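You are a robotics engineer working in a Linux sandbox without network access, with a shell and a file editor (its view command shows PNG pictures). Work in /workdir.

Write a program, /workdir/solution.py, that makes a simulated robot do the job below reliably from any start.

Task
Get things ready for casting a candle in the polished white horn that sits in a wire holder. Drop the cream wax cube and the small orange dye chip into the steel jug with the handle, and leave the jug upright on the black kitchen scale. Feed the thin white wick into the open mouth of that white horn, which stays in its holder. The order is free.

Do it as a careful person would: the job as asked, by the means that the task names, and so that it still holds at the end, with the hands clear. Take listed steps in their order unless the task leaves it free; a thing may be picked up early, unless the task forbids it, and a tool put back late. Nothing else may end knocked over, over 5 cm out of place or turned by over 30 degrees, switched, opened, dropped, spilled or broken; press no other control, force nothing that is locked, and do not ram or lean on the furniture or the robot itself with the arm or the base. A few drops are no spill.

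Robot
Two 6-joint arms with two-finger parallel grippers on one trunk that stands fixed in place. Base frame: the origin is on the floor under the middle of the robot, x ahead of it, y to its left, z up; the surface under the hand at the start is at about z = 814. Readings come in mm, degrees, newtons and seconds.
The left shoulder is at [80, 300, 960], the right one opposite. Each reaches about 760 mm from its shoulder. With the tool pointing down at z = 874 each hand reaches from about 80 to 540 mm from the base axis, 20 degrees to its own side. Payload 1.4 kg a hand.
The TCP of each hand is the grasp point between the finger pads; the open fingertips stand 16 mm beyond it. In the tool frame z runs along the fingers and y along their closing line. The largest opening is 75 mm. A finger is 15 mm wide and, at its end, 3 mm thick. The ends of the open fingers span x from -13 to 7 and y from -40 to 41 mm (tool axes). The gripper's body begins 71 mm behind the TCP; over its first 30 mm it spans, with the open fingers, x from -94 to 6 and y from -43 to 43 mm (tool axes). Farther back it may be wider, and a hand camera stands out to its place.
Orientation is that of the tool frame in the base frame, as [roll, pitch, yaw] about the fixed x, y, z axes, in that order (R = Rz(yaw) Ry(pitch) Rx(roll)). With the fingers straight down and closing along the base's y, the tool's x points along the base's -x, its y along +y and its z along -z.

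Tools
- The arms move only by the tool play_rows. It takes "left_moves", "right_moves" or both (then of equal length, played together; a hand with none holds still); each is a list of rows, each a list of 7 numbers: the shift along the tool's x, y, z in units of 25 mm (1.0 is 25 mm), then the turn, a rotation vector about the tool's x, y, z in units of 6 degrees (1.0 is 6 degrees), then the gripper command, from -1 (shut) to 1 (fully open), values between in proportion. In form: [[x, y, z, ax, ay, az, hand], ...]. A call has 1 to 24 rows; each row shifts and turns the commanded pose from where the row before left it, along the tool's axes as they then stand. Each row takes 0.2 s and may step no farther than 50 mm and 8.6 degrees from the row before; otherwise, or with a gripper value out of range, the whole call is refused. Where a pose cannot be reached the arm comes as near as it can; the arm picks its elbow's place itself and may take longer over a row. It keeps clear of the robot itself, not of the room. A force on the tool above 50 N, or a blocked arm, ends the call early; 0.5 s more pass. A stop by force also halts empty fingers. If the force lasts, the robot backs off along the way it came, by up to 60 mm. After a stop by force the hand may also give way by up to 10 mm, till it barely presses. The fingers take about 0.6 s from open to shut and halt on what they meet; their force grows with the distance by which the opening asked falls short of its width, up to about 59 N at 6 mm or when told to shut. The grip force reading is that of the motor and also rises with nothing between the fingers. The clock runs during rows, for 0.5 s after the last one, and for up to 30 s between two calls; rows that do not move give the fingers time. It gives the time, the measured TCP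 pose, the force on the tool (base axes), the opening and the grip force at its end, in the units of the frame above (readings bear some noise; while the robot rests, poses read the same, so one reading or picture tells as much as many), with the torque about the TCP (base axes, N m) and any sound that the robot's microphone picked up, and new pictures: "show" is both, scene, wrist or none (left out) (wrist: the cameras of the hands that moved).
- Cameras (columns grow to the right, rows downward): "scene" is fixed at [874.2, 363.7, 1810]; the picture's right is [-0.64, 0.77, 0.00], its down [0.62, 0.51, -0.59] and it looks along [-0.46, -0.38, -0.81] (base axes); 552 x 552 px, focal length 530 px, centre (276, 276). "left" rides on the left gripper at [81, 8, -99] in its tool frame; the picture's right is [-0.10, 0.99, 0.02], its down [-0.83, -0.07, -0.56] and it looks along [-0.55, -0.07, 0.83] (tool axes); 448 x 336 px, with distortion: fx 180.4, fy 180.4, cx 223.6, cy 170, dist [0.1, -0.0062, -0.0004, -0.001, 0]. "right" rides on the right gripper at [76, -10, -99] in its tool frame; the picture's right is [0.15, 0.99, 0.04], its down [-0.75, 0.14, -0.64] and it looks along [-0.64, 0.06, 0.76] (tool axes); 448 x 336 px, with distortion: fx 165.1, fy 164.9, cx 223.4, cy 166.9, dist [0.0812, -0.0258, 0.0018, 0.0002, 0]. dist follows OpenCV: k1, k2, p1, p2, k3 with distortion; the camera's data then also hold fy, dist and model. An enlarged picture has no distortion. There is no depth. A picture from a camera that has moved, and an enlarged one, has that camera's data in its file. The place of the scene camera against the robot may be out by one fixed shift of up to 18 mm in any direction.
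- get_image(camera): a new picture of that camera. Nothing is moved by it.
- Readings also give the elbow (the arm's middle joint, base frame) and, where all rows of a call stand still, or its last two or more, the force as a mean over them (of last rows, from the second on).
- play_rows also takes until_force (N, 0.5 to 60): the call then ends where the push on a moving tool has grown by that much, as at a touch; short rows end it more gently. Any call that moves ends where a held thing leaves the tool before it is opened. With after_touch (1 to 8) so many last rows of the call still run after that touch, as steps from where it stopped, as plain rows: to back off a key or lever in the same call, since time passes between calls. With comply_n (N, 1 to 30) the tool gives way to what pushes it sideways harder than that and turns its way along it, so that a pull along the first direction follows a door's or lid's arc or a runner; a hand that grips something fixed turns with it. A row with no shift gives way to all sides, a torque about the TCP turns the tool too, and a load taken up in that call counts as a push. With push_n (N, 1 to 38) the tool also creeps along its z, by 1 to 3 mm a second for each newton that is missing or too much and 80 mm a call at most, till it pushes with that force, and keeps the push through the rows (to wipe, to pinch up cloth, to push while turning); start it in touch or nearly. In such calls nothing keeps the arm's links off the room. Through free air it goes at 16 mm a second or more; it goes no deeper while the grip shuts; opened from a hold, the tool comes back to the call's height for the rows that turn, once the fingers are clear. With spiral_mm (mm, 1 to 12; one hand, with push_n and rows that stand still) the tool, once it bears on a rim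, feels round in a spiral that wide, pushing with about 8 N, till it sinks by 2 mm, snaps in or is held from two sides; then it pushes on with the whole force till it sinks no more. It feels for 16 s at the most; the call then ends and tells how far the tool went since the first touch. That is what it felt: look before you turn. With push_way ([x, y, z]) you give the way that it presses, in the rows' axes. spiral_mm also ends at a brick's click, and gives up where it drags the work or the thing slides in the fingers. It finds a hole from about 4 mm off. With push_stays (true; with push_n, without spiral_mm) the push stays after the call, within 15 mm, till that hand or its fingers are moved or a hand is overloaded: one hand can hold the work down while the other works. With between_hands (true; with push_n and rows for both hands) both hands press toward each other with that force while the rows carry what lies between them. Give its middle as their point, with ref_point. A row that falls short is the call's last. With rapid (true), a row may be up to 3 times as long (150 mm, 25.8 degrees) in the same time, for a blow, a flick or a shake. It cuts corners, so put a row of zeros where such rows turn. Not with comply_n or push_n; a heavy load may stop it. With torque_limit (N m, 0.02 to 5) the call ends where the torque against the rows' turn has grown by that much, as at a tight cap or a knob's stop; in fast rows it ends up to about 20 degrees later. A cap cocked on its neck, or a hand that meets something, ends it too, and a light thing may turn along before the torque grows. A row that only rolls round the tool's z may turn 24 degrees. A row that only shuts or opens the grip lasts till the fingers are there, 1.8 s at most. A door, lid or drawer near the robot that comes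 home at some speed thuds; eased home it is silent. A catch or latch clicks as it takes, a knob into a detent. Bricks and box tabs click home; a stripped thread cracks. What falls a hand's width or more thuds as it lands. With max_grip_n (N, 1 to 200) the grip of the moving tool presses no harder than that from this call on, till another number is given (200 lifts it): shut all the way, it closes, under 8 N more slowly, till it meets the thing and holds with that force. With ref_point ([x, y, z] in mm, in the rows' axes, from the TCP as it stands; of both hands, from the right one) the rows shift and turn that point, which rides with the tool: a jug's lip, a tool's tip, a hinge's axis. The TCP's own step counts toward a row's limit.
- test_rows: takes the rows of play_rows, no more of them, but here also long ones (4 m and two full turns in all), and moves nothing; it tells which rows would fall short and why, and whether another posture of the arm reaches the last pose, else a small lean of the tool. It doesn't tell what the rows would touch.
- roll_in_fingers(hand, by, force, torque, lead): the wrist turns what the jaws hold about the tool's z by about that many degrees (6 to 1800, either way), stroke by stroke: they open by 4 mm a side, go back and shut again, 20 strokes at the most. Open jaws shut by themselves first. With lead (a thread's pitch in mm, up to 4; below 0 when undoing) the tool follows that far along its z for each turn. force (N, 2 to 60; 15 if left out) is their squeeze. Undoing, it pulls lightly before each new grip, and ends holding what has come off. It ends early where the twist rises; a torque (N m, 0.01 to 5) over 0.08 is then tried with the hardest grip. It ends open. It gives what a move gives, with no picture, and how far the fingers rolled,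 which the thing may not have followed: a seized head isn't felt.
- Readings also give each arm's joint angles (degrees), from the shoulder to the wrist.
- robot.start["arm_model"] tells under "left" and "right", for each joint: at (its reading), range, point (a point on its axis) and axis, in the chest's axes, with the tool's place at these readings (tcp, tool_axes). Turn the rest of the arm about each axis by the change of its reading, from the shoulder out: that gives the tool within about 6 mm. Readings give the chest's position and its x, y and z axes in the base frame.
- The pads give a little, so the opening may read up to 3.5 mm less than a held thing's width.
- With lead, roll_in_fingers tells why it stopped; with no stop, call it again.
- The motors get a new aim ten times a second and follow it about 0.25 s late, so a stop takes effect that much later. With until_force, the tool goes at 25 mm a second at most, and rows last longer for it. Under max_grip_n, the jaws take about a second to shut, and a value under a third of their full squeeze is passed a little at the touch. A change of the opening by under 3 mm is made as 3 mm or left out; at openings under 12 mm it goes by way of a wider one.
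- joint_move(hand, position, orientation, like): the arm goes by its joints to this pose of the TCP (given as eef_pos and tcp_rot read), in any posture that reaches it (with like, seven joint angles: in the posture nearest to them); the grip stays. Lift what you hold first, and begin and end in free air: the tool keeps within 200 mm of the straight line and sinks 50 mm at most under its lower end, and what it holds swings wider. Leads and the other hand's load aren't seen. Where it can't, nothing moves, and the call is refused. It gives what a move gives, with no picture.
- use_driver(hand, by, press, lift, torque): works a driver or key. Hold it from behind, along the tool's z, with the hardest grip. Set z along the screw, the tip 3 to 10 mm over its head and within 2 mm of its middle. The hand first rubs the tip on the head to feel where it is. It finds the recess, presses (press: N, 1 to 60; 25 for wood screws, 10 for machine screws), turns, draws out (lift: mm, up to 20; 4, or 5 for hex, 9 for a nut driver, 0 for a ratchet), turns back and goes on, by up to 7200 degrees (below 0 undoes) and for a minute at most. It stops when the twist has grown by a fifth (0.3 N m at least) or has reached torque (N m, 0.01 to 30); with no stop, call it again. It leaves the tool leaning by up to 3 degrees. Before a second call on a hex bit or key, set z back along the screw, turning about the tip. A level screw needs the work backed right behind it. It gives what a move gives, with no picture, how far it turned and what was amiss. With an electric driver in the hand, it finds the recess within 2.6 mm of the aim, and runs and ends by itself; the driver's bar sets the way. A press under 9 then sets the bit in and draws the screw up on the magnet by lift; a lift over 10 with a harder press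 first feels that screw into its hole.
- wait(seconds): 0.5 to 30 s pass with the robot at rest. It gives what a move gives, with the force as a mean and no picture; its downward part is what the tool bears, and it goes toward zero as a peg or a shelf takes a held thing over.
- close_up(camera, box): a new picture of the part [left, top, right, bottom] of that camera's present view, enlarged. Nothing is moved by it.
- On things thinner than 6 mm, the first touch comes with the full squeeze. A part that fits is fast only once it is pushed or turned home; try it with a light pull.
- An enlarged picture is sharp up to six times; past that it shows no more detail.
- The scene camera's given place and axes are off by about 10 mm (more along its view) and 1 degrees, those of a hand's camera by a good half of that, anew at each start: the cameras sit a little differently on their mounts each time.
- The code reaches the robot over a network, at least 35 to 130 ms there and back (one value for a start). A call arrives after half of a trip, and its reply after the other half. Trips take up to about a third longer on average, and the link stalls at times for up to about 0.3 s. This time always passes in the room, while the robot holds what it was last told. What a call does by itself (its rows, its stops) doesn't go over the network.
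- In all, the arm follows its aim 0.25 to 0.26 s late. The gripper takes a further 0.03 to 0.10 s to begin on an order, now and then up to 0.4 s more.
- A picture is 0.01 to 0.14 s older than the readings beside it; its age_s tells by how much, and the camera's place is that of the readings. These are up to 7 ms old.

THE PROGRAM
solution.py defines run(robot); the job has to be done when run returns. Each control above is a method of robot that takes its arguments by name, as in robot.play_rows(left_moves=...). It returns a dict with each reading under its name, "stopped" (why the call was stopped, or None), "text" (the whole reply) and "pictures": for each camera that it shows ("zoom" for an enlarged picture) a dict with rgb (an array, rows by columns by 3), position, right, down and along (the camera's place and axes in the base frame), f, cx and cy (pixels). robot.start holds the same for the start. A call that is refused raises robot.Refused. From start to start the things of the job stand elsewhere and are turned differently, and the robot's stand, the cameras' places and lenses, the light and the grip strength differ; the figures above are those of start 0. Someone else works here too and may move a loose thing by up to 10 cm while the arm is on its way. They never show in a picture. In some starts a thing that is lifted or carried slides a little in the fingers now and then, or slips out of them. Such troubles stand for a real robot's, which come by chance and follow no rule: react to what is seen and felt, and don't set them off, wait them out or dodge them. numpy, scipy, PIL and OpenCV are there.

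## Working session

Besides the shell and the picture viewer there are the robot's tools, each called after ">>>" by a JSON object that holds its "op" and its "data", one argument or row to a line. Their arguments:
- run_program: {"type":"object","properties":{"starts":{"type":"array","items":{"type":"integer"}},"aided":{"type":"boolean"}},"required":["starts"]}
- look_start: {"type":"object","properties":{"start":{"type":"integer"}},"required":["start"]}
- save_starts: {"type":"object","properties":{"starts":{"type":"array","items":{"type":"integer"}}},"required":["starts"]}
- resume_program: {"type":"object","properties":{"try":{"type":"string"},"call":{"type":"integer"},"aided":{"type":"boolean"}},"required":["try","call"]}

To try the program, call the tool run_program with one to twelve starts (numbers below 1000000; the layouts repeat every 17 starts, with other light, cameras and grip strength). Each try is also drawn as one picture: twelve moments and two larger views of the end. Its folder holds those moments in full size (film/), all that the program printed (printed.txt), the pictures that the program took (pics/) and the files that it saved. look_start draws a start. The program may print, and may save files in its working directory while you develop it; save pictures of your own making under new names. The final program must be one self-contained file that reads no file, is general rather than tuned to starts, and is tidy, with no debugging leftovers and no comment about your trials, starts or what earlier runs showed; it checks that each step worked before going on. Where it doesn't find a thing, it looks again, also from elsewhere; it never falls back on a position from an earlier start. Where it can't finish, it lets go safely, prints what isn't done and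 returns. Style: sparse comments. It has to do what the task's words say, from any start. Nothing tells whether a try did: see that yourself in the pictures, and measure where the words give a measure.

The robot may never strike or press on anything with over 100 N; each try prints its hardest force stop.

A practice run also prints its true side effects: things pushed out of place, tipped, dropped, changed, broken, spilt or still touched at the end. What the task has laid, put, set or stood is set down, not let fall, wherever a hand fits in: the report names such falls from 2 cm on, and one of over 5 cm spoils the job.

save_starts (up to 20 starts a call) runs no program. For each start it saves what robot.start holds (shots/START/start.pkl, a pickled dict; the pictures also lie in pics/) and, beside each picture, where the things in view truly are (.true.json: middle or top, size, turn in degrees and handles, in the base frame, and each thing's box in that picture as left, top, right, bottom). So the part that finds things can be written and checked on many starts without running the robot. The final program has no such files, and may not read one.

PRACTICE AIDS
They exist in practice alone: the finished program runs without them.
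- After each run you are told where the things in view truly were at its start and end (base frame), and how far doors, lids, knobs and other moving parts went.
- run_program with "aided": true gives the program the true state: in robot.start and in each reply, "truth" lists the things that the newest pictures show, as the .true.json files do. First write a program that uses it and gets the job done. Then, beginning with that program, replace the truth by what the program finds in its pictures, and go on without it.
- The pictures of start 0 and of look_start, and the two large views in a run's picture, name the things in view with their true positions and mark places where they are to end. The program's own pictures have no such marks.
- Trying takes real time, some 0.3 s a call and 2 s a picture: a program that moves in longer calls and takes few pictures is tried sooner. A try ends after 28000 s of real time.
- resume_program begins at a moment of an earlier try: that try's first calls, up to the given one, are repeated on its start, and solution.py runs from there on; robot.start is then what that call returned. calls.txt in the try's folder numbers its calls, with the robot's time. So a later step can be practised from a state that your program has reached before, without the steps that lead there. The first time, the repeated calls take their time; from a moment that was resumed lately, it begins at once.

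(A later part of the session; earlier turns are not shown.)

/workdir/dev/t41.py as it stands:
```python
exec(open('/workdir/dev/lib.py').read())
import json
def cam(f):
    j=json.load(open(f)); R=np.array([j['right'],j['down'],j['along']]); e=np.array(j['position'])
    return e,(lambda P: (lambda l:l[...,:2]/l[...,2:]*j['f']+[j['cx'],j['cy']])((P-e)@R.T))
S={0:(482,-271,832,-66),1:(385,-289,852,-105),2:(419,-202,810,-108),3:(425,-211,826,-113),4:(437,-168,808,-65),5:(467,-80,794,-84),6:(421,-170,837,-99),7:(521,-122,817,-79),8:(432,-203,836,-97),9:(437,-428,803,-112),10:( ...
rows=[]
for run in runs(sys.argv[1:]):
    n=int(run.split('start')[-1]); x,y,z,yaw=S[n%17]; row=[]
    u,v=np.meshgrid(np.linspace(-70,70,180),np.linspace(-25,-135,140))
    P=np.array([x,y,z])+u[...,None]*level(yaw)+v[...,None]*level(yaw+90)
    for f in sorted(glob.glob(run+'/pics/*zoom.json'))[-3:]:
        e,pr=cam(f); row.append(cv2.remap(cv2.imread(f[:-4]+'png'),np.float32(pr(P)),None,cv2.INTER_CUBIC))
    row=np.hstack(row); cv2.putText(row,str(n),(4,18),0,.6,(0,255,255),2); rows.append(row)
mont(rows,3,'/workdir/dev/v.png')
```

>>> {"op": "run_program", "data": {
  "starts": [6809,6810,6811,6812,6813,6814,6815,6816]
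}}

```text
start 6809: the program ran to its end; ended at 201 s after 155 calls; force stops 0; side effects: none; picture: runs/044_start6809/film.png
truly, at the start (base frame, mm): wax cube middle [529.0, -270.0, 798.0], turned -150.0 degrees; big wax jug middle [653.0, -99.0, 847.0], turned 60.0 degrees; dye chip middle [534.0, -218.0, 791.0], turned 137.0 degrees; kitchen scale pan top [452.0, -434.0, 803.0], turned -112.0 degrees; tabbed wick middle [607.0, -405.0, 836.0], turned -130.0 degrees; polished horn middle [793.0, -470.0, 920.0], turned -22.0 degrees; kitchen scale middle [437.0, -428.0, 795.0], turned -112.0 degrees; kitchen scale tare button middle [344.0, -445.0, 804.0], slid to -0.0 (shut 0.0, open 2.0); slotted wick bar middle [581.0, -472.0, 789.0], turned -127.0 degrees; oil bottle cap middle [682.0, -315.0, 919.0], turned -168.0 degrees; linseed oil bottle middle [682.0, -315.0, 855.0], turned -168.0 degrees; slotted wick bar middle [507.0, -561.0, 789.0], turned -132.0 degrees; lighter safety slide middle [585.0, -528.0, 807.0], slid to -0.0 (shut 0.0, open 6.0); long lighter middle [559.0, -559.0, 796.0], turned -130.0 degrees; lighter button middle [568.0, -548.0, 809.0], slid to -0.0 (shut 0.0, open 6.0); candle snuffer middle [626.0, -582.0, 803.0], turned -137.0 degrees
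truly, at the end (base frame, mm): wax cube middle [460.0, -446.0, 819.0], turned -131.0 degrees; big wax jug middle [475.0, -427.0, 864.0], turned 8.0 degrees; kitchen scale pan top [452.0, -434.0, 803.0], turned -112.0 degrees; polished horn middle [793.0, -470.0, 920.0], turned -22.0 degrees; kitchen scale tare button middle [344.0, -445.0, 804.0], slid to -0.0 (shut 0.0, open 2.0); kitchen scale middle [437.0, -428.0, 795.0], turned -112.0 degrees; oil bottle cap middle [682.0, -315.0, 919.0], turned -168.0 degrees; slotted wick bar middle [581.0, -472.0, 789.0], turned -127.0 degrees; slotted wick bar middle [507.0, -561.0, 789.0], turned -132.0 degrees; lighter button middle [568.0, -548.0, 809.0], slid to -0.0 (shut 0.0, open 6.0); lighter safety slide middle [585.0, -528.0, 807.0], slid to -0.0 (shut 0.0, open 6.0); long lighter middle [559.0, -559.0, 796.0], turned -130.0 degrees; linseed oil bottle middle [682.0, -315.0, 855.0], turned -168.0 degrees; cow horn middle [125.0, -646.0, 804.0], turned -143.0 degrees
truly, parts that move: kitchen scale tare button slides from 0 (shut) to 2 (open) mm: -0 at the start, -0 to -0 on the way, -0 at the end; lighter safety slide slides from 0 (shut) to 6 (open) mm: -0 at the start, -0 to -0 on the way, -0 at the end; lighter button slides from 0 (shut) to 6 (open) mm: -0 at the start, -0 to -0 on the way, -0 at the end
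Done.

start 6810: the program ran to its end; ended at 230 s after 181 calls; force stops 0; side effects: none; picture: runs/044_start6810/film.png
truly, at the start (base frame, mm): wax cube middle [508.0, 1.0, 816.0], turned -99.0 degrees; big wax jug middle [412.0, 298.0, 866.0], turned -147.0 degrees; dye chip middle [353.0, 79.0, 808.0], turned 170.0 degrees; kitchen scale pan top [445.0, -186.0, 820.0], turned -80.0 degrees; tabbed wick middle [578.0, -64.0, 854.0], turned -95.0 degrees; polished horn middle [740.0, 13.0, 941.0], turned 22.0 degrees; kitchen scale tare button middle [357.0, -254.0, 821.0], slid to -0.0 (shut 0.0, open 2.0); kitchen scale middle [428.0, -189.0, 812.0], turned -80.0 degrees; linseed oil bottle middle [533.0, -443.0, 873.0], turned -68.0 degrees; oil bottle cap middle [533.0, -443.0, 939.0], turned -68.0 degrees; slotted wick bar middle [592.0, -272.0, 806.0], turned -82.0 degrees; cow horn middle [350.0, -581.0, 821.0], turned -102.0 degrees; slotted wick bar middle [565.0, -137.0, 806.0], turned 109.0 degrees; lighter button middle [621.0, -203.0, 826.0], slid to -0.0 (shut 0.0, open 6.0); dye tray middle [532.0, 221.0, 807.0], turned -57.0 degrees; lighter safety slide middle [620.0, -177.0, 825.0], slid to -0.0 (shut 0.0, open 6.0)
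truly, at the end (base frame, mm): wax cube middle [439.0, -176.0, 837.0], turned -105.0 degrees; big wax jug middle [426.0, -180.0, 883.0], turned -177.0 degrees; dye chip middle [449.0, -177.0, 854.0], turned 110.0 degrees; kitchen scale pan top [445.0, -186.0, 820.0], turned -80.0 degrees; polished horn middle [740.0, 13.0, 941.0], turned 22.0 degrees; oil bottle cap middle [533.0, -443.0, 939.0], turned -68.0 degrees; kitchen scale tare button middle [357.0, -254.0, 821.0], slid to -0.0 (shut 0.0, open 2.0); linseed oil bottle middle [533.0, -443.0, 873.0], turned -68.0 degrees; funnel middle [397.0, 546.0, 863.0], turned -6.0 degrees; cow horn middle [350.0, -581.0, 821.0], turned -102.0 degrees; kitchen scale middle [428.0, -189.0, 812.0], turned -80.0 degrees; dye tray middle [532.0, 221.0, 807.0], turned -57.0 degrees; slotted wick bar middle [592.0, -272.0, 806.0], turned -82.0 degrees; stirring stick middle [503.0, 576.0, 806.0], turned -84.0 degrees; lighter button middle [621.0, -203.0, 826.0], slid to -0.0 (shut 0.0, open 6.0); slotted wick bar middle [565.0, -137.0, 806.0], turned 109.0 degrees
truly, parts that move: kitchen scale tare button slides from 0 (shut) to 2 (open) mm: -0 at the start, -0 to -0 on the way, -0 at the end; lighter button slides from 0 (shut) to 6 (open) mm: -0 at the start, -0 to -0 on the way, -0 at the end; lighter safety slide slides from 0 (shut) to 6 (open) mm: -0 at the start, -0 to -0 on the way, -0 at the end
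Done.

start 6811: the program ran to its end; ended at 207 s after 155 calls; force stops 0; side effects: none; picture: runs/044_start6811/film.png
truly, at the start (base frame, mm): wax cube middle [471.0, 41.0, 819.0], turned 21.0 degrees; big wax jug middle [372.0, 222.0, 869.0], turned 124.0 degrees; dye chip middle [420.0, 132.0, 811.0], turned 52.0 degrees; kitchen scale pan top [445.0, -138.0, 823.0], turned -86.0 degrees; tabbed wick middle [558.0, -23.0, 858.0], turned -81.0 degrees; polished horn middle [704.0, 78.0, 944.0], turned -8.0 degrees; dye tray middle [479.0, 305.0, 810.0], turned -99.0 degrees; kitchen scale tare button middle [350.0, -197.0, 824.0], slid to -0.0 (shut 0.0, open 2.0); kitchen scale middle [428.0, -139.0, 815.0], turned -86.0 degrees; slotted wick bar middle [555.0, -268.0, 809.0], turned -98.0 degrees; wax tray middle [688.0, 275.0, 815.0], turned -75.0 degrees; cow horn middle [346.0, -562.0, 824.0], turned -99.0 degrees; lighter button middle [605.0, -173.0, 829.0], slid to -0.0 (shut 0.0, open 6.0); slotted wick bar middle [560.0, -107.0, 809.0], turned -83.0 degrees; lighter safety slide middle [603.0, -146.0, 828.0], slid to -0.0 (shut 0.0, open 6.0); long lighter middle [606.0, -187.0, 816.0], turned -86.0 degrees
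truly, at the end (base frame, mm): wax cube middle [459.0, -141.0, 840.0], turned -24.0 degrees; big wax jug middle [439.0, -117.0, 886.0], turned 115.0 degrees; kitchen scale pan top [445.0, -138.0, 823.0], turned -86.0 degrees; tabbed wick middle [611.0, 94.0, 990.0], turned -72.0 degrees; polished horn middle [704.0, 78.0, 944.0], turned -8.0 degrees; kitchen scale tare button middle [350.0, -197.0, 824.0], slid to -0.0 (shut 0.0, open 2.0); cow horn middle [346.0, -562.0, 824.0], turned -99.0 degrees; dye tray middle [479.0, 305.0, 810.0], turned -99.0 degrees; kitchen scale middle [428.0, -139.0, 815.0], turned -86.0 degrees; slotted wick bar middle [555.0, -268.0, 809.0], turned -98.0 degrees; stirring stick middle [521.0, 572.0, 809.0], turned -72.0 degrees; lighter button middle [605.0, -173.0, 829.0], slid to -0.0 (shut 0.0, open 6.0); lighter safety slide middle [603.0, -146.0, 828.0], slid to -0.0 (shut 0.0, open 6.0); long lighter middle [606.0, -187.0, 816.0], turned -86.0 degrees; slotted wick bar middle [560.0, -107.0, 809.0], turned -83.0 degrees; wax tray middle [688.0, 275.0, 815.0], turned -75.0 degrees
truly, parts that move: kitchen scale tare button slides from 0 (shut) to 2 (open) mm: -0 at the start, -0 to -0 on the way, -0 at the end; lighter button slides from 0 (shut) to 6 (open) mm: -0 at the start, -0 to -0 on the way, -0 at the end; lighter safety slide slides from 0 (shut) to 6 (open) mm: -0 at the start, -0 to -0 on the way, -0 at the end
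Done.

start 6812: the program ran to its end; ended at 232 s after 181 calls; force stops 0; side effects: none; picture: runs/044_start6812/film.png
truly, at the start (base frame, mm): wax cube middle [396.0, 38.0, 820.0], turned 107.0 degrees; big wax jug middle [524.0, 146.0, 870.0], turned 99.0 degrees; dye chip middle [586.0, -41.0, 812.0], turned -60.0 degrees; kitchen scale pan top [514.0, -200.0, 825.0], turned -90.0 degrees; tabbed wick middle [619.0, -94.0, 859.0], turned -82.0 degrees; polished horn middle [796.0, -5.0, 945.0], turned -9.0 degrees; kitchen scale tare button middle [415.0, -253.0, 826.0], slid to -0.0 (shut 0.0, open 2.0); funnel middle [471.0, -430.0, 867.0], turned -109.0 degrees; kitchen scale middle [496.0, -200.0, 816.0], turned -90.0 degrees; slotted wick bar middle [611.0, -323.0, 810.0], turned 78.0 degrees; cow horn middle [354.0, -589.0, 825.0], turned -108.0 degrees; dye tray middle [638.0, 231.0, 811.0], turned -73.0 degrees; slotted wick bar middle [631.0, -170.0, 810.0], turned -91.0 degrees; lighter button middle [680.0, -254.0, 830.0], slid to -0.0 (shut 0.0, open 6.0); lighter safety slide middle [686.0, -228.0, 829.0], slid to -0.0 (shut 0.0, open 6.0); long lighter middle [677.0, -268.0, 817.0], turned -103.0 degrees
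truly, at the end (base frame, mm): wax cube middle [519.0, -216.0, 842.0], turned 51.0 degrees; big wax jug middle [531.0, -180.0, 887.0], turned 43.0 degrees; dye chip middle [502.0, -165.0, 834.0], turned 146.0 degrees; kitchen scale pan top [514.0, -200.0, 825.0], turned -90.0 degrees; tabbed wick middle [704.0, 11.0, 991.0], turned -59.0 degrees; polished horn middle [796.0, -4.0, 945.0], turned -9.0 degrees; funnel middle [471.0, -430.0, 867.0], turned -109.0 degrees; kitchen scale tare button middle [415.0, -253.0, 826.0], slid to -0.0 (shut 0.0, open 2.0); cow horn middle [354.0, -589.0, 825.0], turned -108.0 degrees; kitchen scale middle [496.0, -200.0, 816.0], turned -90.0 degrees; slotted wick bar middle [611.0, -323.0, 810.0], turned 78.0 degrees; dye tray middle [638.0, 231.0, 811.0], turned -73.0 degrees; lighter button middle [680.0, -254.0, 830.0], slid to -0.0 (shut 0.0, open 6.0); slotted wick bar middle [631.0, -170.0, 810.0], turned -91.0 degrees; lighter safety slide middle [686.0, -228.0, 829.0], slid to -0.0 (shut 0.0, open 6.0)
truly, parts that move: kitchen scale tare button slides from 0 (shut) to 2 (open) mm: -0 at the start, -0 to -0 on the way, -0 at the end; lighter button slides from 0 (shut) to 6 (open) mm: -0 at the start, -0 to -0 on the way, -0 at the end; lighter safety slide slides from 0 (shut) to 6 (open) mm: -0 at the start, -0 to -0 on the way, -0 at the end
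Done.

start 6813: the program ran to its end; ended at 300 s after 245 calls; force stops 0; side effects: none; picture: runs/044_start6813/film.png
truly, at the start (base frame, mm): wax cube middle [354.0, 30.0, 815.0], turned -164.0 degrees; big wax jug middle [367.0, 205.0, 866.0], turned 152.0 degrees; dye chip middle [424.0, 55.0, 808.0], turned 65.0 degrees; kitchen scale pan top [473.0, -161.0, 820.0], turned -83.0 degrees; tabbed wick middle [568.0, -11.0, 855.0], turned -83.0 degrees; polished horn middle [743.0, 89.0, 941.0], turned 17.0 degrees; kitchen scale tare button middle [381.0, -225.0, 821.0], slid to -0.0 (shut 0.0, open 2.0); funnel middle [443.0, 424.0, 863.0], turned 74.0 degrees; dye tray middle [505.0, 268.0, 807.0], turned -134.0 degrees; kitchen scale middle [456.0, -163.0, 812.0], turned -83.0 degrees; cow horn middle [396.0, -552.0, 821.0], turned -98.0 degrees; slotted wick bar middle [602.0, -229.0, 805.0], turned -101.0 degrees; slotted wick bar middle [600.0, -89.0, 805.0], turned -81.0 degrees; lighter button middle [651.0, -132.0, 826.0], slid to -0.0 (shut 0.0, open 6.0); stirring stick middle [495.0, 594.0, 805.0], turned -68.0 degrees; lighter safety slide middle [650.0, -105.0, 824.0], slid to -0.0 (shut 0.0, open 6.0)
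truly, at the end (base frame, mm): wax cube middle [471.0, -165.0, 837.0], turned 156.0 degrees; big wax jug middle [480.0, -141.0, 883.0], turned 66.0 degrees; dye chip middle [464.0, -163.0, 854.0], turned 103.0 degrees; kitchen scale pan top [473.0, -161.0, 820.0], turned -83.0 degrees; polished horn middle [743.0, 89.0, 941.0], turned 17.0 degrees; funnel middle [443.0, 424.0, 863.0], turned 74.0 degrees; kitchen scale tare button middle [381.0, -225.0, 821.0], slid to -0.0 (shut 0.0, open 2.0); cow horn middle [396.0, -552.0, 821.0], turned -98.0 degrees; dye tray middle [509.0, 268.0, 807.0], turned -133.0 degrees; kitchen scale middle [456.0, -163.0, 812.0], turned -83.0 degrees; slotted wick bar middle [602.0, -229.0, 805.0], turned -101.0 degrees; stirring stick middle [495.0, 594.0, 805.0], turned -68.0 degrees
truly, parts that move: kitchen scale tare button slides from 0 (shut) to 2 (open) mm: -0 at the start, -0 to -0 on the way, -0 at the end; lighter button slides from 0 (shut) to 6 (open) mm: -0 at the start, -0 to -0 on the way, -0 at the end; lighter safety slide slides from 0 (shut) to 6 (open) mm: -0 at the start, -0 to -0 on the way, -0 at the end
Looking again: stopped in row 8 (left hand): the held thing left the tool; the commanded pose is now the measured one
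Done.

start 6814: the program ran to its end; ended at 281 s after 221 calls; force stops 0; side effects: none; picture: runs/044_start6814/film.png
truly, at the start (base frame, mm): wax cube middle [445.0, 102.0, 804.0], turned 70.0 degrees; big wax jug middle [385.0, 268.0, 853.0], turned 119.0 degrees; dye chip middle [484.0, 11.0, 797.0], turned 163.0 degrees; kitchen scale pan top [457.0, -126.0, 809.0], turned -102.0 degrees; tabbed wick middle [586.0, 29.0, 842.0], turned -86.0 degrees; polished horn middle [750.0, 127.0, 925.0], turned 0.0 degrees; dye tray middle [525.0, 281.0, 796.0], turned -67.0 degrees; kitchen scale tare button middle [353.0, -156.0, 810.0], slid to -0.0 (shut 0.0, open 2.0); cow horn middle [387.0, -498.0, 809.0], turned -100.0 degrees; linseed oil bottle middle [455.0, 484.0, 860.0], turned -73.0 degrees; funnel middle [536.0, -414.0, 850.0], turned -130.0 degrees; kitchen scale middle [441.0, -122.0, 800.0], turned -102.0 degrees; wax tray middle [673.0, 341.0, 800.0], turned -94.0 degrees; slotted wick bar middle [612.0, -210.0, 794.0], turned -85.0 degrees; lighter button middle [639.0, -121.0, 814.0], slid to -0.0 (shut 0.0, open 6.0); slotted wick bar middle [590.0, -71.0, 794.0], turned -94.0 degrees
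truly, at the end (base frame, mm): wax cube middle [475.0, -119.0, 825.0], turned 169.0 degrees; big wax jug middle [449.0, -104.0, 869.0], turned 114.0 degrees; dye chip middle [426.0, -110.0, 820.0], turned 59.0 degrees; kitchen scale pan top [457.0, -126.0, 809.0], turned -102.0 degrees; polished horn middle [750.0, 127.0, 925.0], turned 0.0 degrees; oil bottle cap middle [455.0, 484.0, 924.0], turned -73.0 degrees; linseed oil bottle middle [455.0, 484.0, 860.0], turned -73.0 degrees; cow horn middle [387.0, -498.0, 809.0], turned -100.0 degrees; funnel middle [536.0, -414.0, 850.0], turned -130.0 degrees; kitchen scale tare button middle [353.0, -156.0, 810.0], slid to -0.0 (shut 0.0, open 2.0); dye tray middle [525.0, 281.0, 796.0], turned -67.0 degrees; kitchen scale middle [441.0, -122.0, 800.0], turned -102.0 degrees; slotted wick bar middle [612.0, -210.0, 794.0], turned -85.0 degrees; wax tray middle [673.0, 341.0, 800.0], turned -94.0 degrees; stirring stick middle [498.0, 648.0, 794.0], turned -43.0 degrees
truly, parts that move: kitchen scale tare button slides from 0 (shut) to 2 (open) mm: -0 at the start, -0 to -0 on the way, -0 at the end; lighter button slides from 0 (shut) to 6 (open) mm: -0 at the start, -0 to -0 on the way, -0 at the end; lighter safety slide slides from 0 (shut) to 6 (open) mm: -0 at the start, -0 to -0 on the way, -0 at the end
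Looking again: the jug has slid in the fingers
Done.

start 6815: the program ran to its end; ended at 194 s after 152 calls; force stops 0; side effects: none; picture: runs/044_start6815/film.png
truly, at the start (base frame, mm): wax cube middle [341.0, 73.0, 805.0], turned -149.0 degrees; big wax jug middle [435.0, 187.0, 855.0], turned 131.0 degrees; dye chip middle [417.0, -47.0, 798.0], turned -7.0 degrees; kitchen scale pan top [433.0, -200.0, 810.0], turned -110.0 degrees; tabbed wick middle [545.0, -83.0, 844.0], turned -91.0 degrees; polished horn middle [736.0, -64.0, 930.0], turned 8.0 degrees; kitchen scale tare button middle [323.0, -215.0, 811.0], slid to -0.0 (shut 0.0, open 2.0); kitchen scale middle [417.0, -194.0, 802.0], turned -110.0 degrees; slotted wick bar middle [533.0, -301.0, 795.0], turned -98.0 degrees; lighter button middle [578.0, -256.0, 816.0], slid to -0.0 (shut 0.0, open 6.0); dye tray middle [570.0, 229.0, 797.0], turned -98.0 degrees; lighter safety slide middle [581.0, -230.0, 814.0], slid to -0.0 (shut 0.0, open 6.0); slotted wick bar middle [546.0, -184.0, 795.0], turned -93.0 degrees; long lighter middle [576.0, -271.0, 802.0], turned -96.0 degrees; candle snuffer middle [631.0, -267.0, 810.0], turned -93.0 degrees; cow horn middle [255.0, -589.0, 811.0], turned -110.0 degrees
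truly, at the end (base frame, mm): wax cube middle [453.0, -209.0, 827.0], turned 143.0 degrees; big wax jug middle [427.0, -176.0, 872.0], turned 114.0 degrees; dye chip middle [408.0, -179.0, 819.0], turned 81.0 degrees; kitchen scale pan top [433.0, -200.0, 810.0], turned -110.0 degrees; polished horn middle [736.0, -64.0, 930.0], turned 8.0 degrees; kitchen scale tare button middle [323.0, -215.0, 811.0], slid to -0.0 (shut 0.0, open 2.0); kitchen scale middle [417.0, -194.0, 802.0], turned -110.0 degrees; cow horn middle [255.0, -589.0, 811.0], turned -110.0 degrees; slotted wick bar middle [533.0, -301.0, 795.0], turned -98.0 degrees; lighter button middle [578.0, -256.0, 816.0], slid to -0.0 (shut 0.0, open 6.0); lighter safety slide middle [581.0, -230.0, 814.0], slid to -0.0 (shut 0.0, open 6.0); dye tray middle [570.0, 229.0, 797.0], turned -98.0 degrees; long lighter middle [576.0, -271.0, 802.0], turned -96.0 degrees; slotted wick bar middle [546.0, -184.0, 795.0], turned -93.0 degrees; candle snuffer middle [631.0, -267.0, 810.0], turned -93.0 degrees; stirring stick middle [575.0, 565.0, 795.0], turned -119.0 degrees
truly, parts that move: kitchen scale tare button slides from 0 (shut) to 2 (open) mm: -0 at the start, -0 to -0 on the way, -0 at the end; lighter button slides from 0 (shut) to 6 (open) mm: -0 at the start, -0 to -0 on the way, -0 at the end; lighter safety slide slides from 0 (shut) to 6 (open) mm: -0 at the start, -0 to -0 on the way, -0 at the end
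Done.

start 6816: the program ran to its end; ended at 243 s after 185 calls; force stops 0; side effects: none; picture: runs/044_start6816/film.png
truly, at the start (base frame, mm): wax cube middle [324.0, -81.0, 812.0], turned -51.0 degrees; big wax jug middle [392.0, 227.0, 861.0], turned -90.0 degrees; dye chip middle [431.0, -62.0, 804.0], turned -126.0 degrees; kitchen scale pan top [417.0, -214.0, 817.0], turned -82.0 degrees; tabbed wick middle [556.0, -86.0, 850.0], turned -78.0 degrees; polished horn middle [707.0, -45.0, 935.0], turned -13.0 degrees; kitchen scale tare button middle [328.0, -278.0, 818.0], slid to -0.0 (shut 0.0, open 2.0); kitchen scale middle [400.0, -216.0, 808.0], turned -82.0 degrees; slotted wick bar middle [543.0, -301.0, 802.0], turned -97.0 degrees; dye tray middle [546.0, 149.0, 803.0], turned -114.0 degrees; lighter button middle [592.0, -240.0, 822.0], slid to -0.0 (shut 0.0, open 6.0); slotted wick bar middle [560.0, -179.0, 802.0], turned -99.0 degrees; lighter safety slide middle [596.0, -215.0, 821.0], slid to -0.0 (shut 0.0, open 6.0); long lighter middle [589.0, -255.0, 809.0], turned -100.0 degrees; linseed oil bottle middle [613.0, 100.0, 869.0], turned 39.0 degrees; oil bottle cap middle [613.0, 100.0, 934.0], turned 39.0 degrees
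truly, at the end (base frame, mm): wax cube middle [431.0, -227.0, 833.0], turned 2.0 degrees; big wax jug middle [405.0, -226.0, 878.0], turned -147.0 degrees; dye chip middle [425.0, -216.0, 850.0], turned -115.0 degrees; kitchen scale pan top [417.0, -214.0, 817.0], turned -82.0 degrees; tabbed wick middle [618.0, -29.0, 980.0], turned -77.0 degrees; polished horn middle [707.0, -45.0, 935.0], turned -13.0 degrees; kitchen scale tare button middle [328.0, -278.0, 818.0], slid to -0.0 (shut 0.0, open 2.0); kitchen scale middle [400.0, -216.0, 808.0], turned -82.0 degrees; cow horn middle [276.0, -593.0, 817.0], turned -108.0 degrees; slotted wick bar middle [543.0, -301.0, 802.0], turned -97.0 degrees; lighter button middle [592.0, -240.0, 822.0], slid to -0.0 (shut 0.0, open 6.0); lighter safety slide middle [596.0, -215.0, 821.0], slid to -0.0 (shut 0.0, open 6.0); oil bottle cap middle [613.0, 100.0, 934.0], turned 39.0 degrees; slotted wick bar middle [560.0, -179.0, 802.0], turned -99.0 degrees; long lighter middle [589.0, -255.0, 809.0], turned -100.0 degrees; dye tray middle [546.0, 149.0, 803.0], turned -114.0 degrees
truly, parts that move: kitchen scale tare button slides from 0 (shut) to 2 (open) mm: -0 at the start, -0 to -0 on the way, -0 at the end; lighter button slides from 0 (shut) to 6 (open) mm: -0 at the start, -0 to -0 on the way, -0 at the end; lighter safety slide slides from 0 (shut) to 6 (open) mm: -0 at the start, -0 to -0 on the way, -0 at the end
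Done.
```

```bash
cd /workdir && python dev/t41.py '04[34]_*' && cp dev/v.png dev/v_scale.png && python dev/endcheck.py '04[34]_*' && cp dev/v.png dev/v_wick.png
```

```text
6809 no truth
```

View /workdir/dev/v_scale.png

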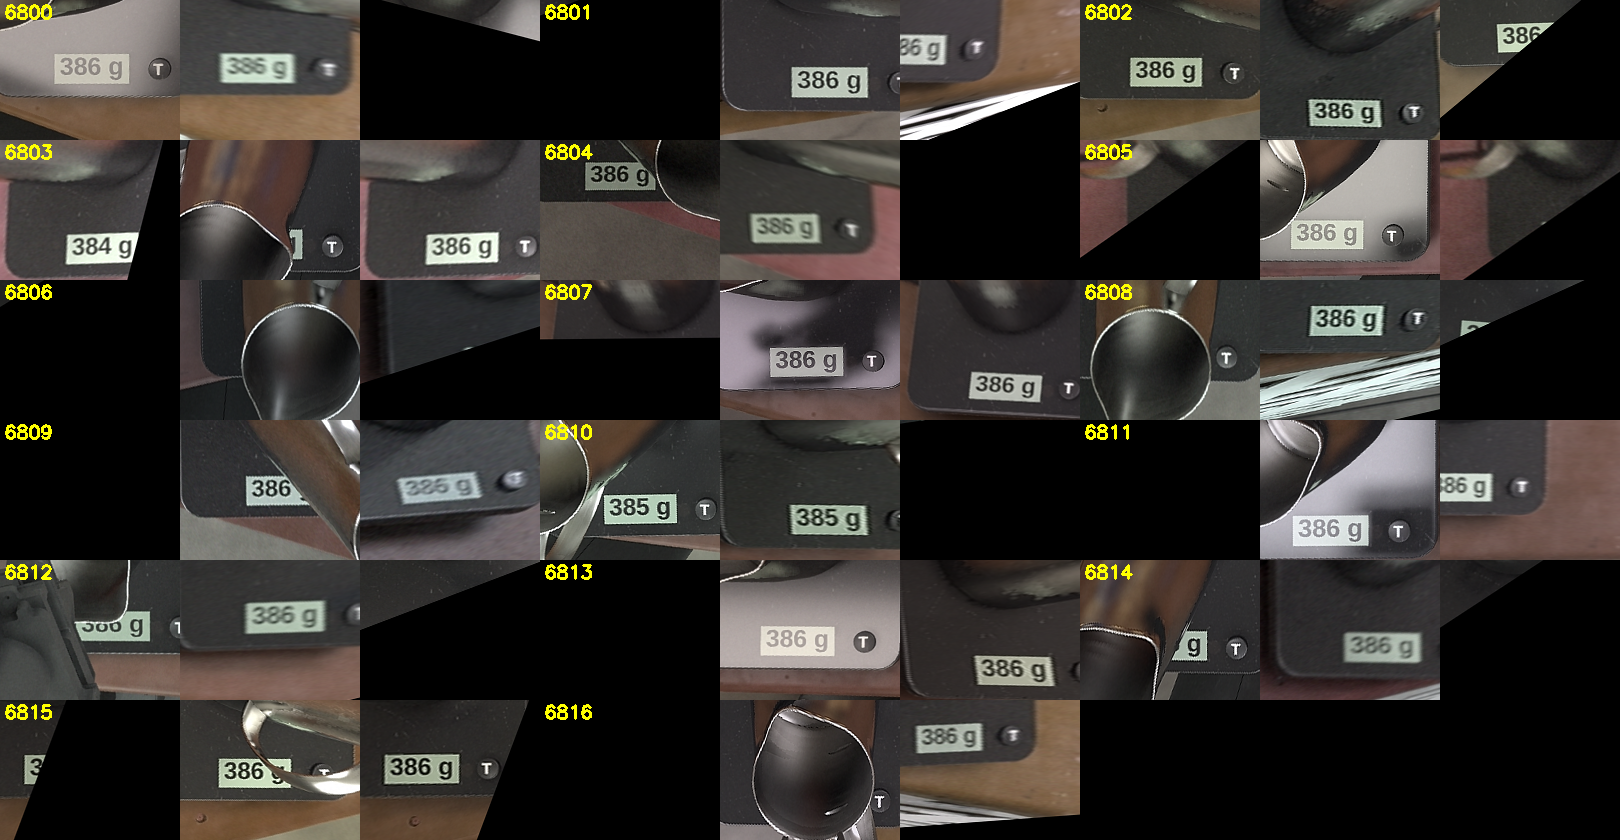

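View /workdir/dev/v_wick.png

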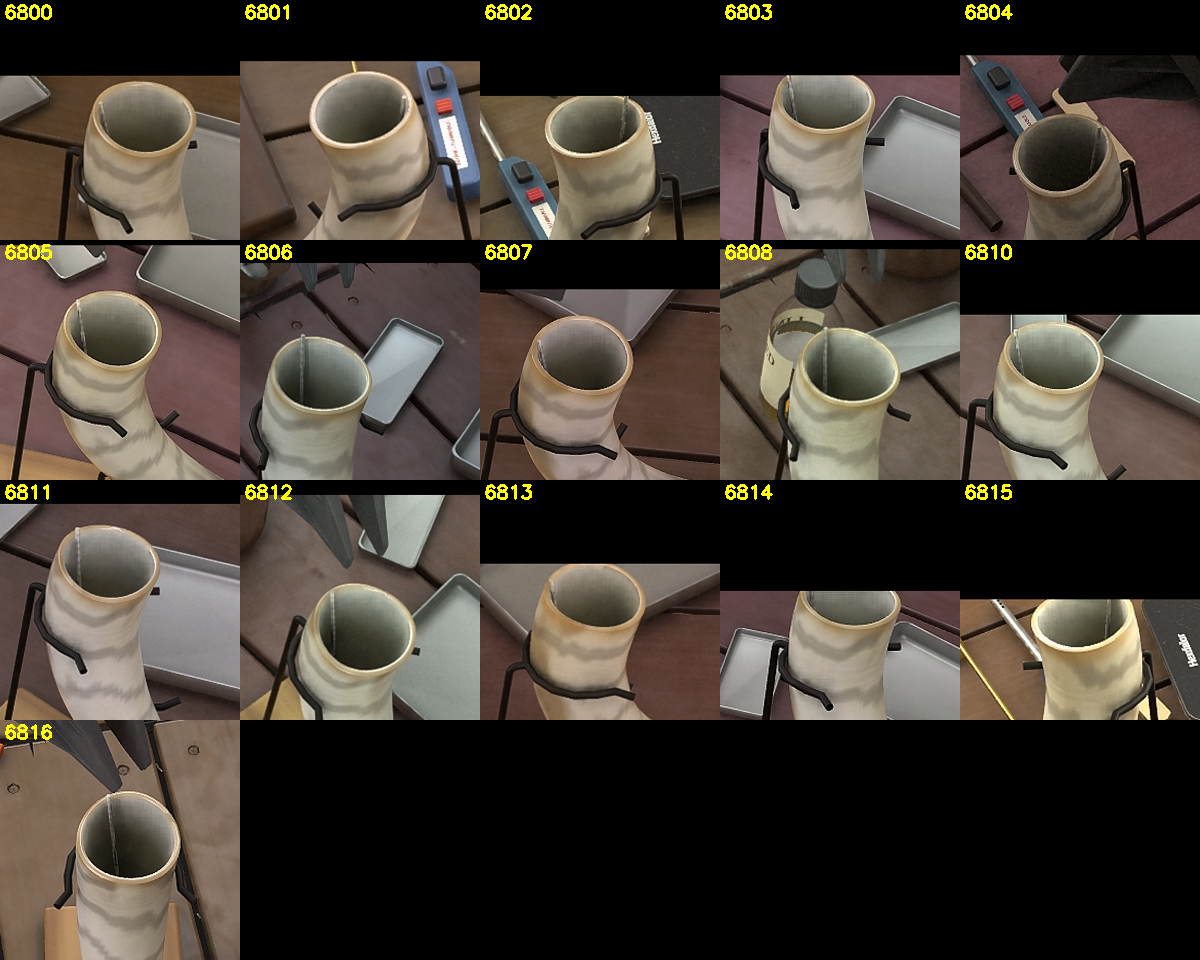

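```bash
cd /workdir && ls runs/044_start6809 runs/044_start6809/film && ls runs/044_start6809/pics | grep png | tr '\n' ' '; echo; ls runs/043_start6806; ls runs/043_start6806/pics | grep png | tr '\n' ' '; echo; ls runs/044_start6810/pics | grep png | tr '\n' ' '; cat dev/mont.py
```

```text
runs/044_start6809:
calls.txt
film
film.png
pics
printed.txt
solution.py

runs/044_start6809/film:
00_0s.png
01_13s.png
02_38s.png
03_49s.png
04_64s.png
05_83s.png
06_98s.png
07_119s.png
08_135s.png
09_151s.png
10_181s.png
11_201s.png
000_left.png 000_right.png 000_scene.png 004_left.png 005_zoom.png 006_zoom.png 007_right.png 008_zoom.png 009_zoom.png 010_zoom.png 012_left.png 013_zoom.png 014_zoom.png 015_right.png 016_zoom.png 017_zoom.png 018_zoom.png 021_left.png 022_zoom.png 023_zoom.png 024_right.png 025_zoom.png 026_zoom.png 027_zoom.png 029_left.png 030_right.png 031_zoom.png 034_left.png 035_right.png 036_zoom.png 037_scene.png 040_zoom.png 041_zoom.png 042_zoom.png 047_zoom.png 048_zoom.png 049_zoom.png 057_zoom.png 058_zoom.png 059_zoom.png 069_zoom.png 070_zoom.png 074_zoom.png 075_zoom.png 076_zoom.png 081_zoom.png 082_zoom.png 083_zoom.png 091_zoom.png 092_zoom.png 093_zoom.png 099_zoom.png 100_zoom.png 104_zoom.png 105_zoom.png 106_zoom.png 108_zoom.png 109_zoom.png 110_zoom.png 115_zoom.png 116_zoom.png 117_zoom.png 128_zoom.png 129_zoom.png 130_zoom.png 140_zoom.png 141_zoom.png 142_zoom.png 144_zoom.png 145_zoom.png 146_zoom.png 151_zoom.png 152_zoom.png 153_zoom.png 164_zoom.png 165_zoom.png 166_zoom.png 172_zoom.png 173_zoom.png 
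calls.txt
film
film.png
pics
printed.txt
solution.py
000_left.png 000_right.png 000_scene.png 004_left.png 005_zoom.png 006_zoom.png 007_right.png 008_zoom.png 009_zoom.png 010_zoom.png 012_left.png 013_zoom.png 014_zoom.png 015_right.png 016_zoom.png 017_zoom.png 018_zoom.png 021_left.png 022_zoom.png 023_zoom.png 024_right.png 025_zoom.png 026_zoom.png 027_zoom.png 029_left.png 030_right.png 031_zoom.png 034_left.png 035_right.png 036_zoom.png 037_scene.png 041_zoom.png 042_zoom.png 043_zoom.png 048_zoom.png 049_zoom.png 050_zoom.png 058_zoom.png 059_zoom.png 060_zoom.png 070_zoom.png 071_zoom.png 074_zoom.png 075_zoom.png 076_zoom.png 079_zoom.png 080_zoom.png 081_zoom.png 088_zoom.png 089_zoom.png 090_zoom.png 096_zoom.png 097_zoom.png 101_zoom.png 102_zoom.png 103_zoom.png 106_zoom.png 107_zoom.png 108_zoom.png 112_zoom.png 113_zoom.png 114_zoom.png 125_zoom.png 126_zoom.png 127_zoom.png 138_zoom.png 139_zoom.png 140_zoom.png 144_zoom.png 145_zoom.png 146_zoom.png 149_zoom.png 150_zoom.png 151_zoom.png 158_zoom.png 159_zoom.png 160_zoom.png 166_zoom.png 167_zoom.png 
000_left.png 000_right.png 000_scene.png 004_left.png 005_zoom.png 006_zoom.png 007_right.png 008_zoom.png 009_zoom.png 010_zoom.png 012_left.png 013_zoom.png 014_zoom.png 015_right.png 016_zoom.png 017_zoom.png 018_zoom.png 021_left.png 022_zoom.png 023_zoom.png 024_right.png 025_zoom.png 026_zoom.png 027_zoom.png 029_left.png 030_right.png 031_zoom.png 034_left.png 035_right.png 036_zoom.png 037_scene.png 040_zoom.png 041_zoom.png 042_zoom.png 045_zoom.png 046_zoom.png 047_zoom.png 057_zoom.png 058_zoom.png 059_zoom.png 068_zoom.png 069_zoom.png 071_zoom.png 072_zoom.png 073_zoom.png 078_zoom.png 079_zoom.png 080_zoom.png 089_zoom.png 090_zoom.png 091_zoom.png 097_zoom.png 098_zoom.png 099_zoom.png 104_zoom.png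 105_zoom.png 106_zoom.png 110_zoom.png 111_zoom.png 112_zoom.png 116_zoom.png 117_zoom.png 118_zoom.png 139_zoom.png 140_zoom.png 141_zoom.png 143_zoom.png 144_zoom.png 145_zoom.png 148_zoom.png 149_zoom.png 150_zoom.png 154_zoom.png 155_zoom.png 156_zoom.png 163_zoom.png 164_zoom.png 165_zoom.png 175_zoom.png 176_zoom.png 177_zoom.png 179_zoom.png 180_zoom.png 181_zoom.png 184_zoom.png 185_zoom.png 186_zoom.png 194_zoom.png 195_zoom.png 196_zoom.png 201_zoom.png 202_zoom.png 203_zoom.png import cv2,sys,numpy as np
def mont(ims,cols,out,scale=1.0):
    h=max(i.shape[0] for i in ims); w=max(i.shape[1] for i in ims)
    rows=(len(ims)+cols-1)//cols
    M=np.zeros((rows*h,cols*w,3),np.uint8)
    for k,i in enumerate(ims):
        if i.ndim==2: i=cv2.cvtColor(i,cv2.COLOR_GRAY2BGR)
        M[(k//cols)*h:(k//cols)*h+i.shape[0],(k%cols)*w:(k%cols)*w+i.shape[1]]=i
    if scale!=1: M=cv2.resize(M,None,fx=scale,fy=scale,interpolation=cv2.INTER_AREA if scale<1 else cv2.INTER_CUBIC)
    cv2.imwrite(out,M)
if __name__=='__main__':
    cols=int(sys.argv[1]); sc=float(sys.argv[2])
    ims=[]
    for f in sys.argv[3:]:
        i=cv2.imread(f); cv2.putText(i,f.split('/')[-1][:-4],(3,14),0,0.5,(0,255,255),1); ims.append(i)
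    mont(ims,cols,'/workdir/dev/v.png',sc)
```

View /workdir/runs/044_start6809/film.png

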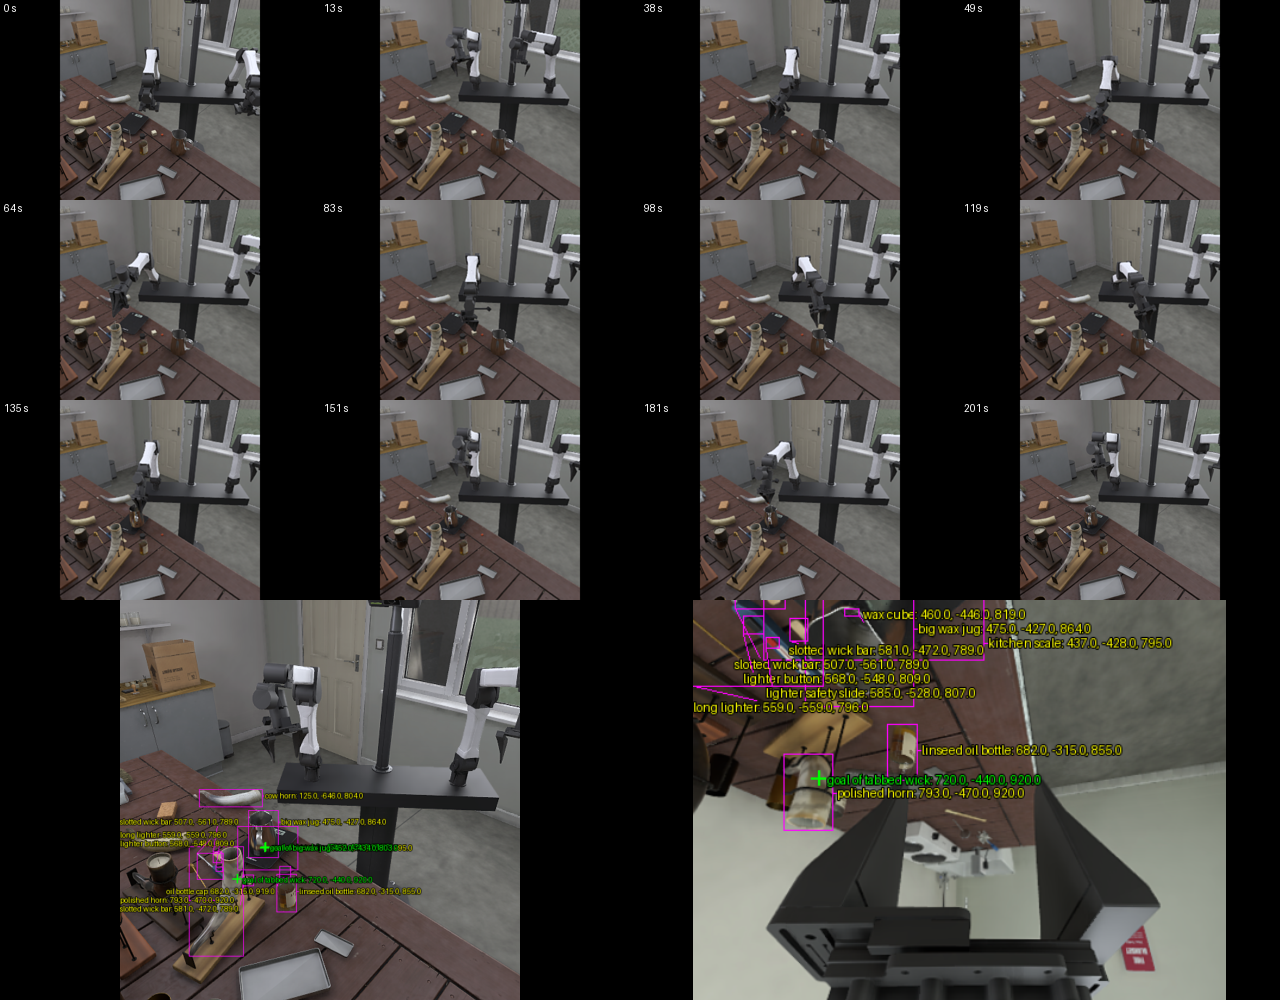

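```bash
cd /workdir && python dev/mont.py 4 0.6 runs/044_start6809/pics/{069,070,172,173}_zoom.png runs/043_start6806/pics/{158,159,166,167}_zoom.png runs/044_start6810/pics/{194,201,202,203}_zoom.png; cat runs/043_start6806/printed.txt | cut -c1-900
```

```text
Done.
```

View /workdir/dev/v.png

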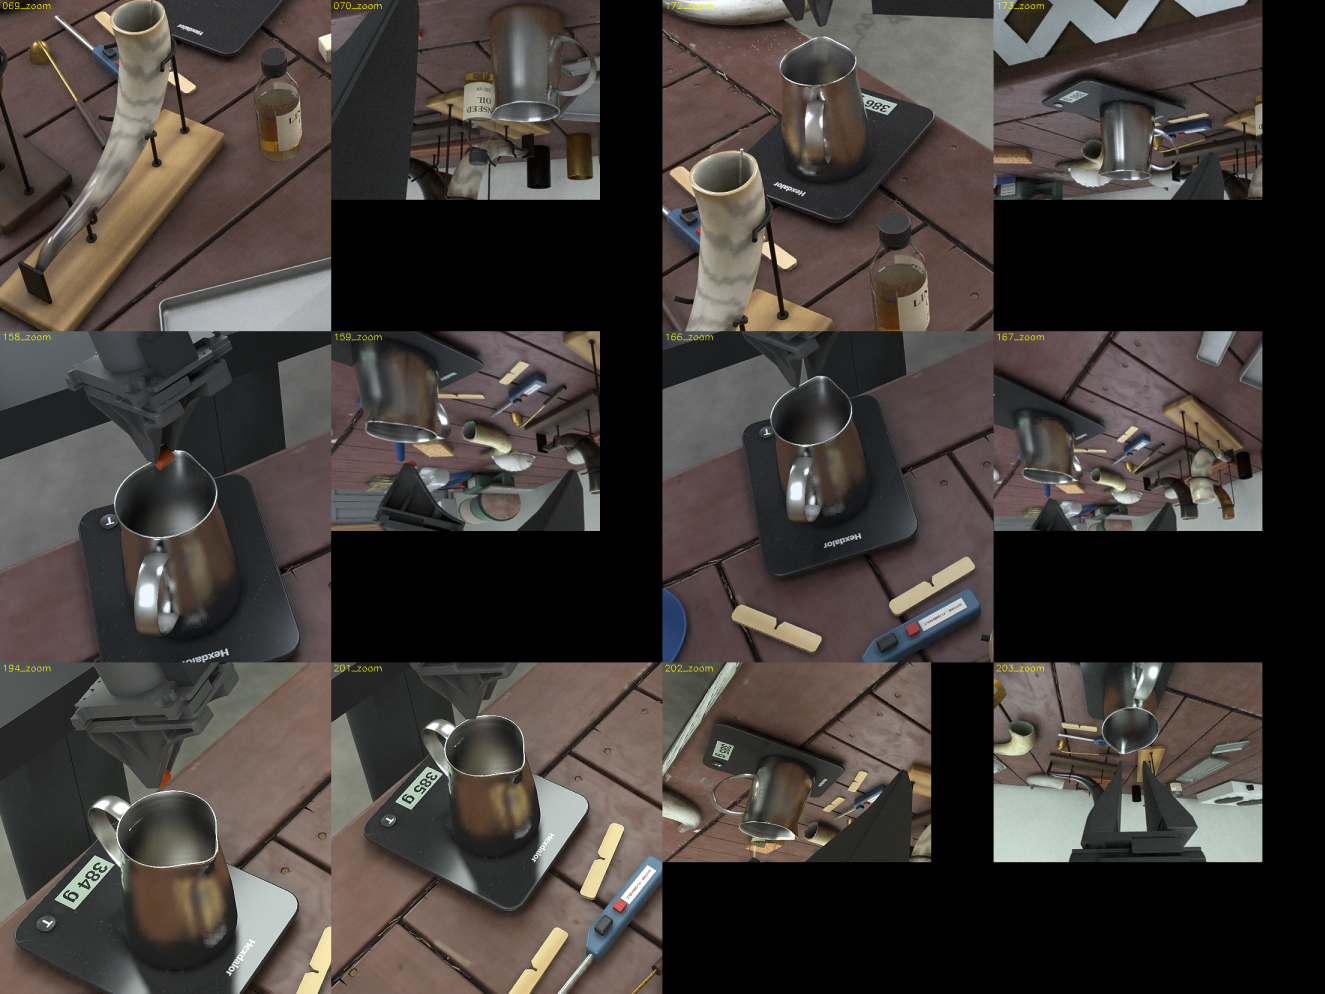

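```bash
cd /workdir && for r in 043_start6801 043_start6802 043_start6803 044_start6813 044_start6814; do echo == $r; cat runs/$r/printed.txt | cut -c1-200; grep -n -i "left the tool\|stopped" runs/$r/calls.txt | cut -c1-200; done; head -5 runs/043_start6801/calls.txt | cut -c1-200; tail -75 runs/043_start6801/calls.txt | cut -c1-110
```

```text
== 043_start6801
Looking again: the dye chip is not held
Done.
== 043_start6802
Looking again: stopped in row 8 (right hand): the held thing left the tool; the commanded pose is now the measured one
Done.
== 043_start6803
Looking again: stopped in row 7 (right hand): the held thing left the tool; the commanded pose is now the measured one
Looking again: the dye chip is no longer where it was
Done.
== 044_start6813
Looking again: stopped in row 8 (left hand): the held thing left the tool; the commanded pose is now the measured one
Done.
== 044_start6814
Looking again: the jug has slid in the fingers
Done.
1 3.2 s play_rows
2 6.6 s play_rows
3 6.7 s get_image
4 6.8 s close_up
5 6.9 s close_up
134 161.8 s close_up
135 163.4 s play_rows
136 164.4 s play_rows
137 167.0 s play_rows
138 168.0 s play_rows
139 169.2 s play_rows
140 171.3 s play_rows
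141 173.8 s play_rows
142 175.8 s play_rows
143 180.0 s play_rows
144 181.2 s play_rows
145 184.8 s play_rows
146 184.8 s get_image
147 184.9 s close_up
148 185.0 s close_up
149 185.1 s get_image
150 185.2 s close_up
151 185.3 s close_up
152 185.4 s close_up
153 188.0 s play_rows
154 188.1 s get_image
155 188.2 s close_up
156 188.3 s close_up
157 188.4 s get_image
158 188.5 s close_up
159 188.6 s close_up
160 188.7 s close_up
161 191.3 s play_rows
162 191.4 s get_image
163 191.5 s close_up
164 191.6 s close_up
165 191.6 s get_image
166 191.7 s close_up
167 191.8 s close_up
168 191.9 s close_up
169 195.6 s play_rows
170 195.6 s get_image
171 195.7 s get_image
172 195.8 s close_up
173 199.5 s play_rows
174 199.5 s get_image
175 199.6 s get_image
176 199.7 s close_up
177 199.8 s get_image
178 210.9 s play_rows
179 214.8 s play_rows
180 214.9 s close_up
181 215.0 s close_up
182 215.1 s close_up
183 217.2 s play_rows
184 219.4 s play_rows
185 220.3 s play_rows
186 220.4 s close_up
187 220.5 s close_up
188 220.6 s close_up
189 222.3 s play_rows
190 223.3 s play_rows
191 225.5 s play_rows
192 228.1 s play_rows
193 230.5 s play_rows
194 235.0 s play_rows
195 235.1 s close_up
196 235.2 s close_up
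197 235.3 s close_up
198 236.7 s play_rows
199 238.5 s play_rows
200 239.7 s play_rows
201 241.6 s play_rows
202 241.7 s close_up
203 241.8 s close_up
204 244.4 s play_rows
205 246.6 s play_rows
206 248.6 s play_rows
207 251.0 s play_rows
208 252.4 s play_rows
```

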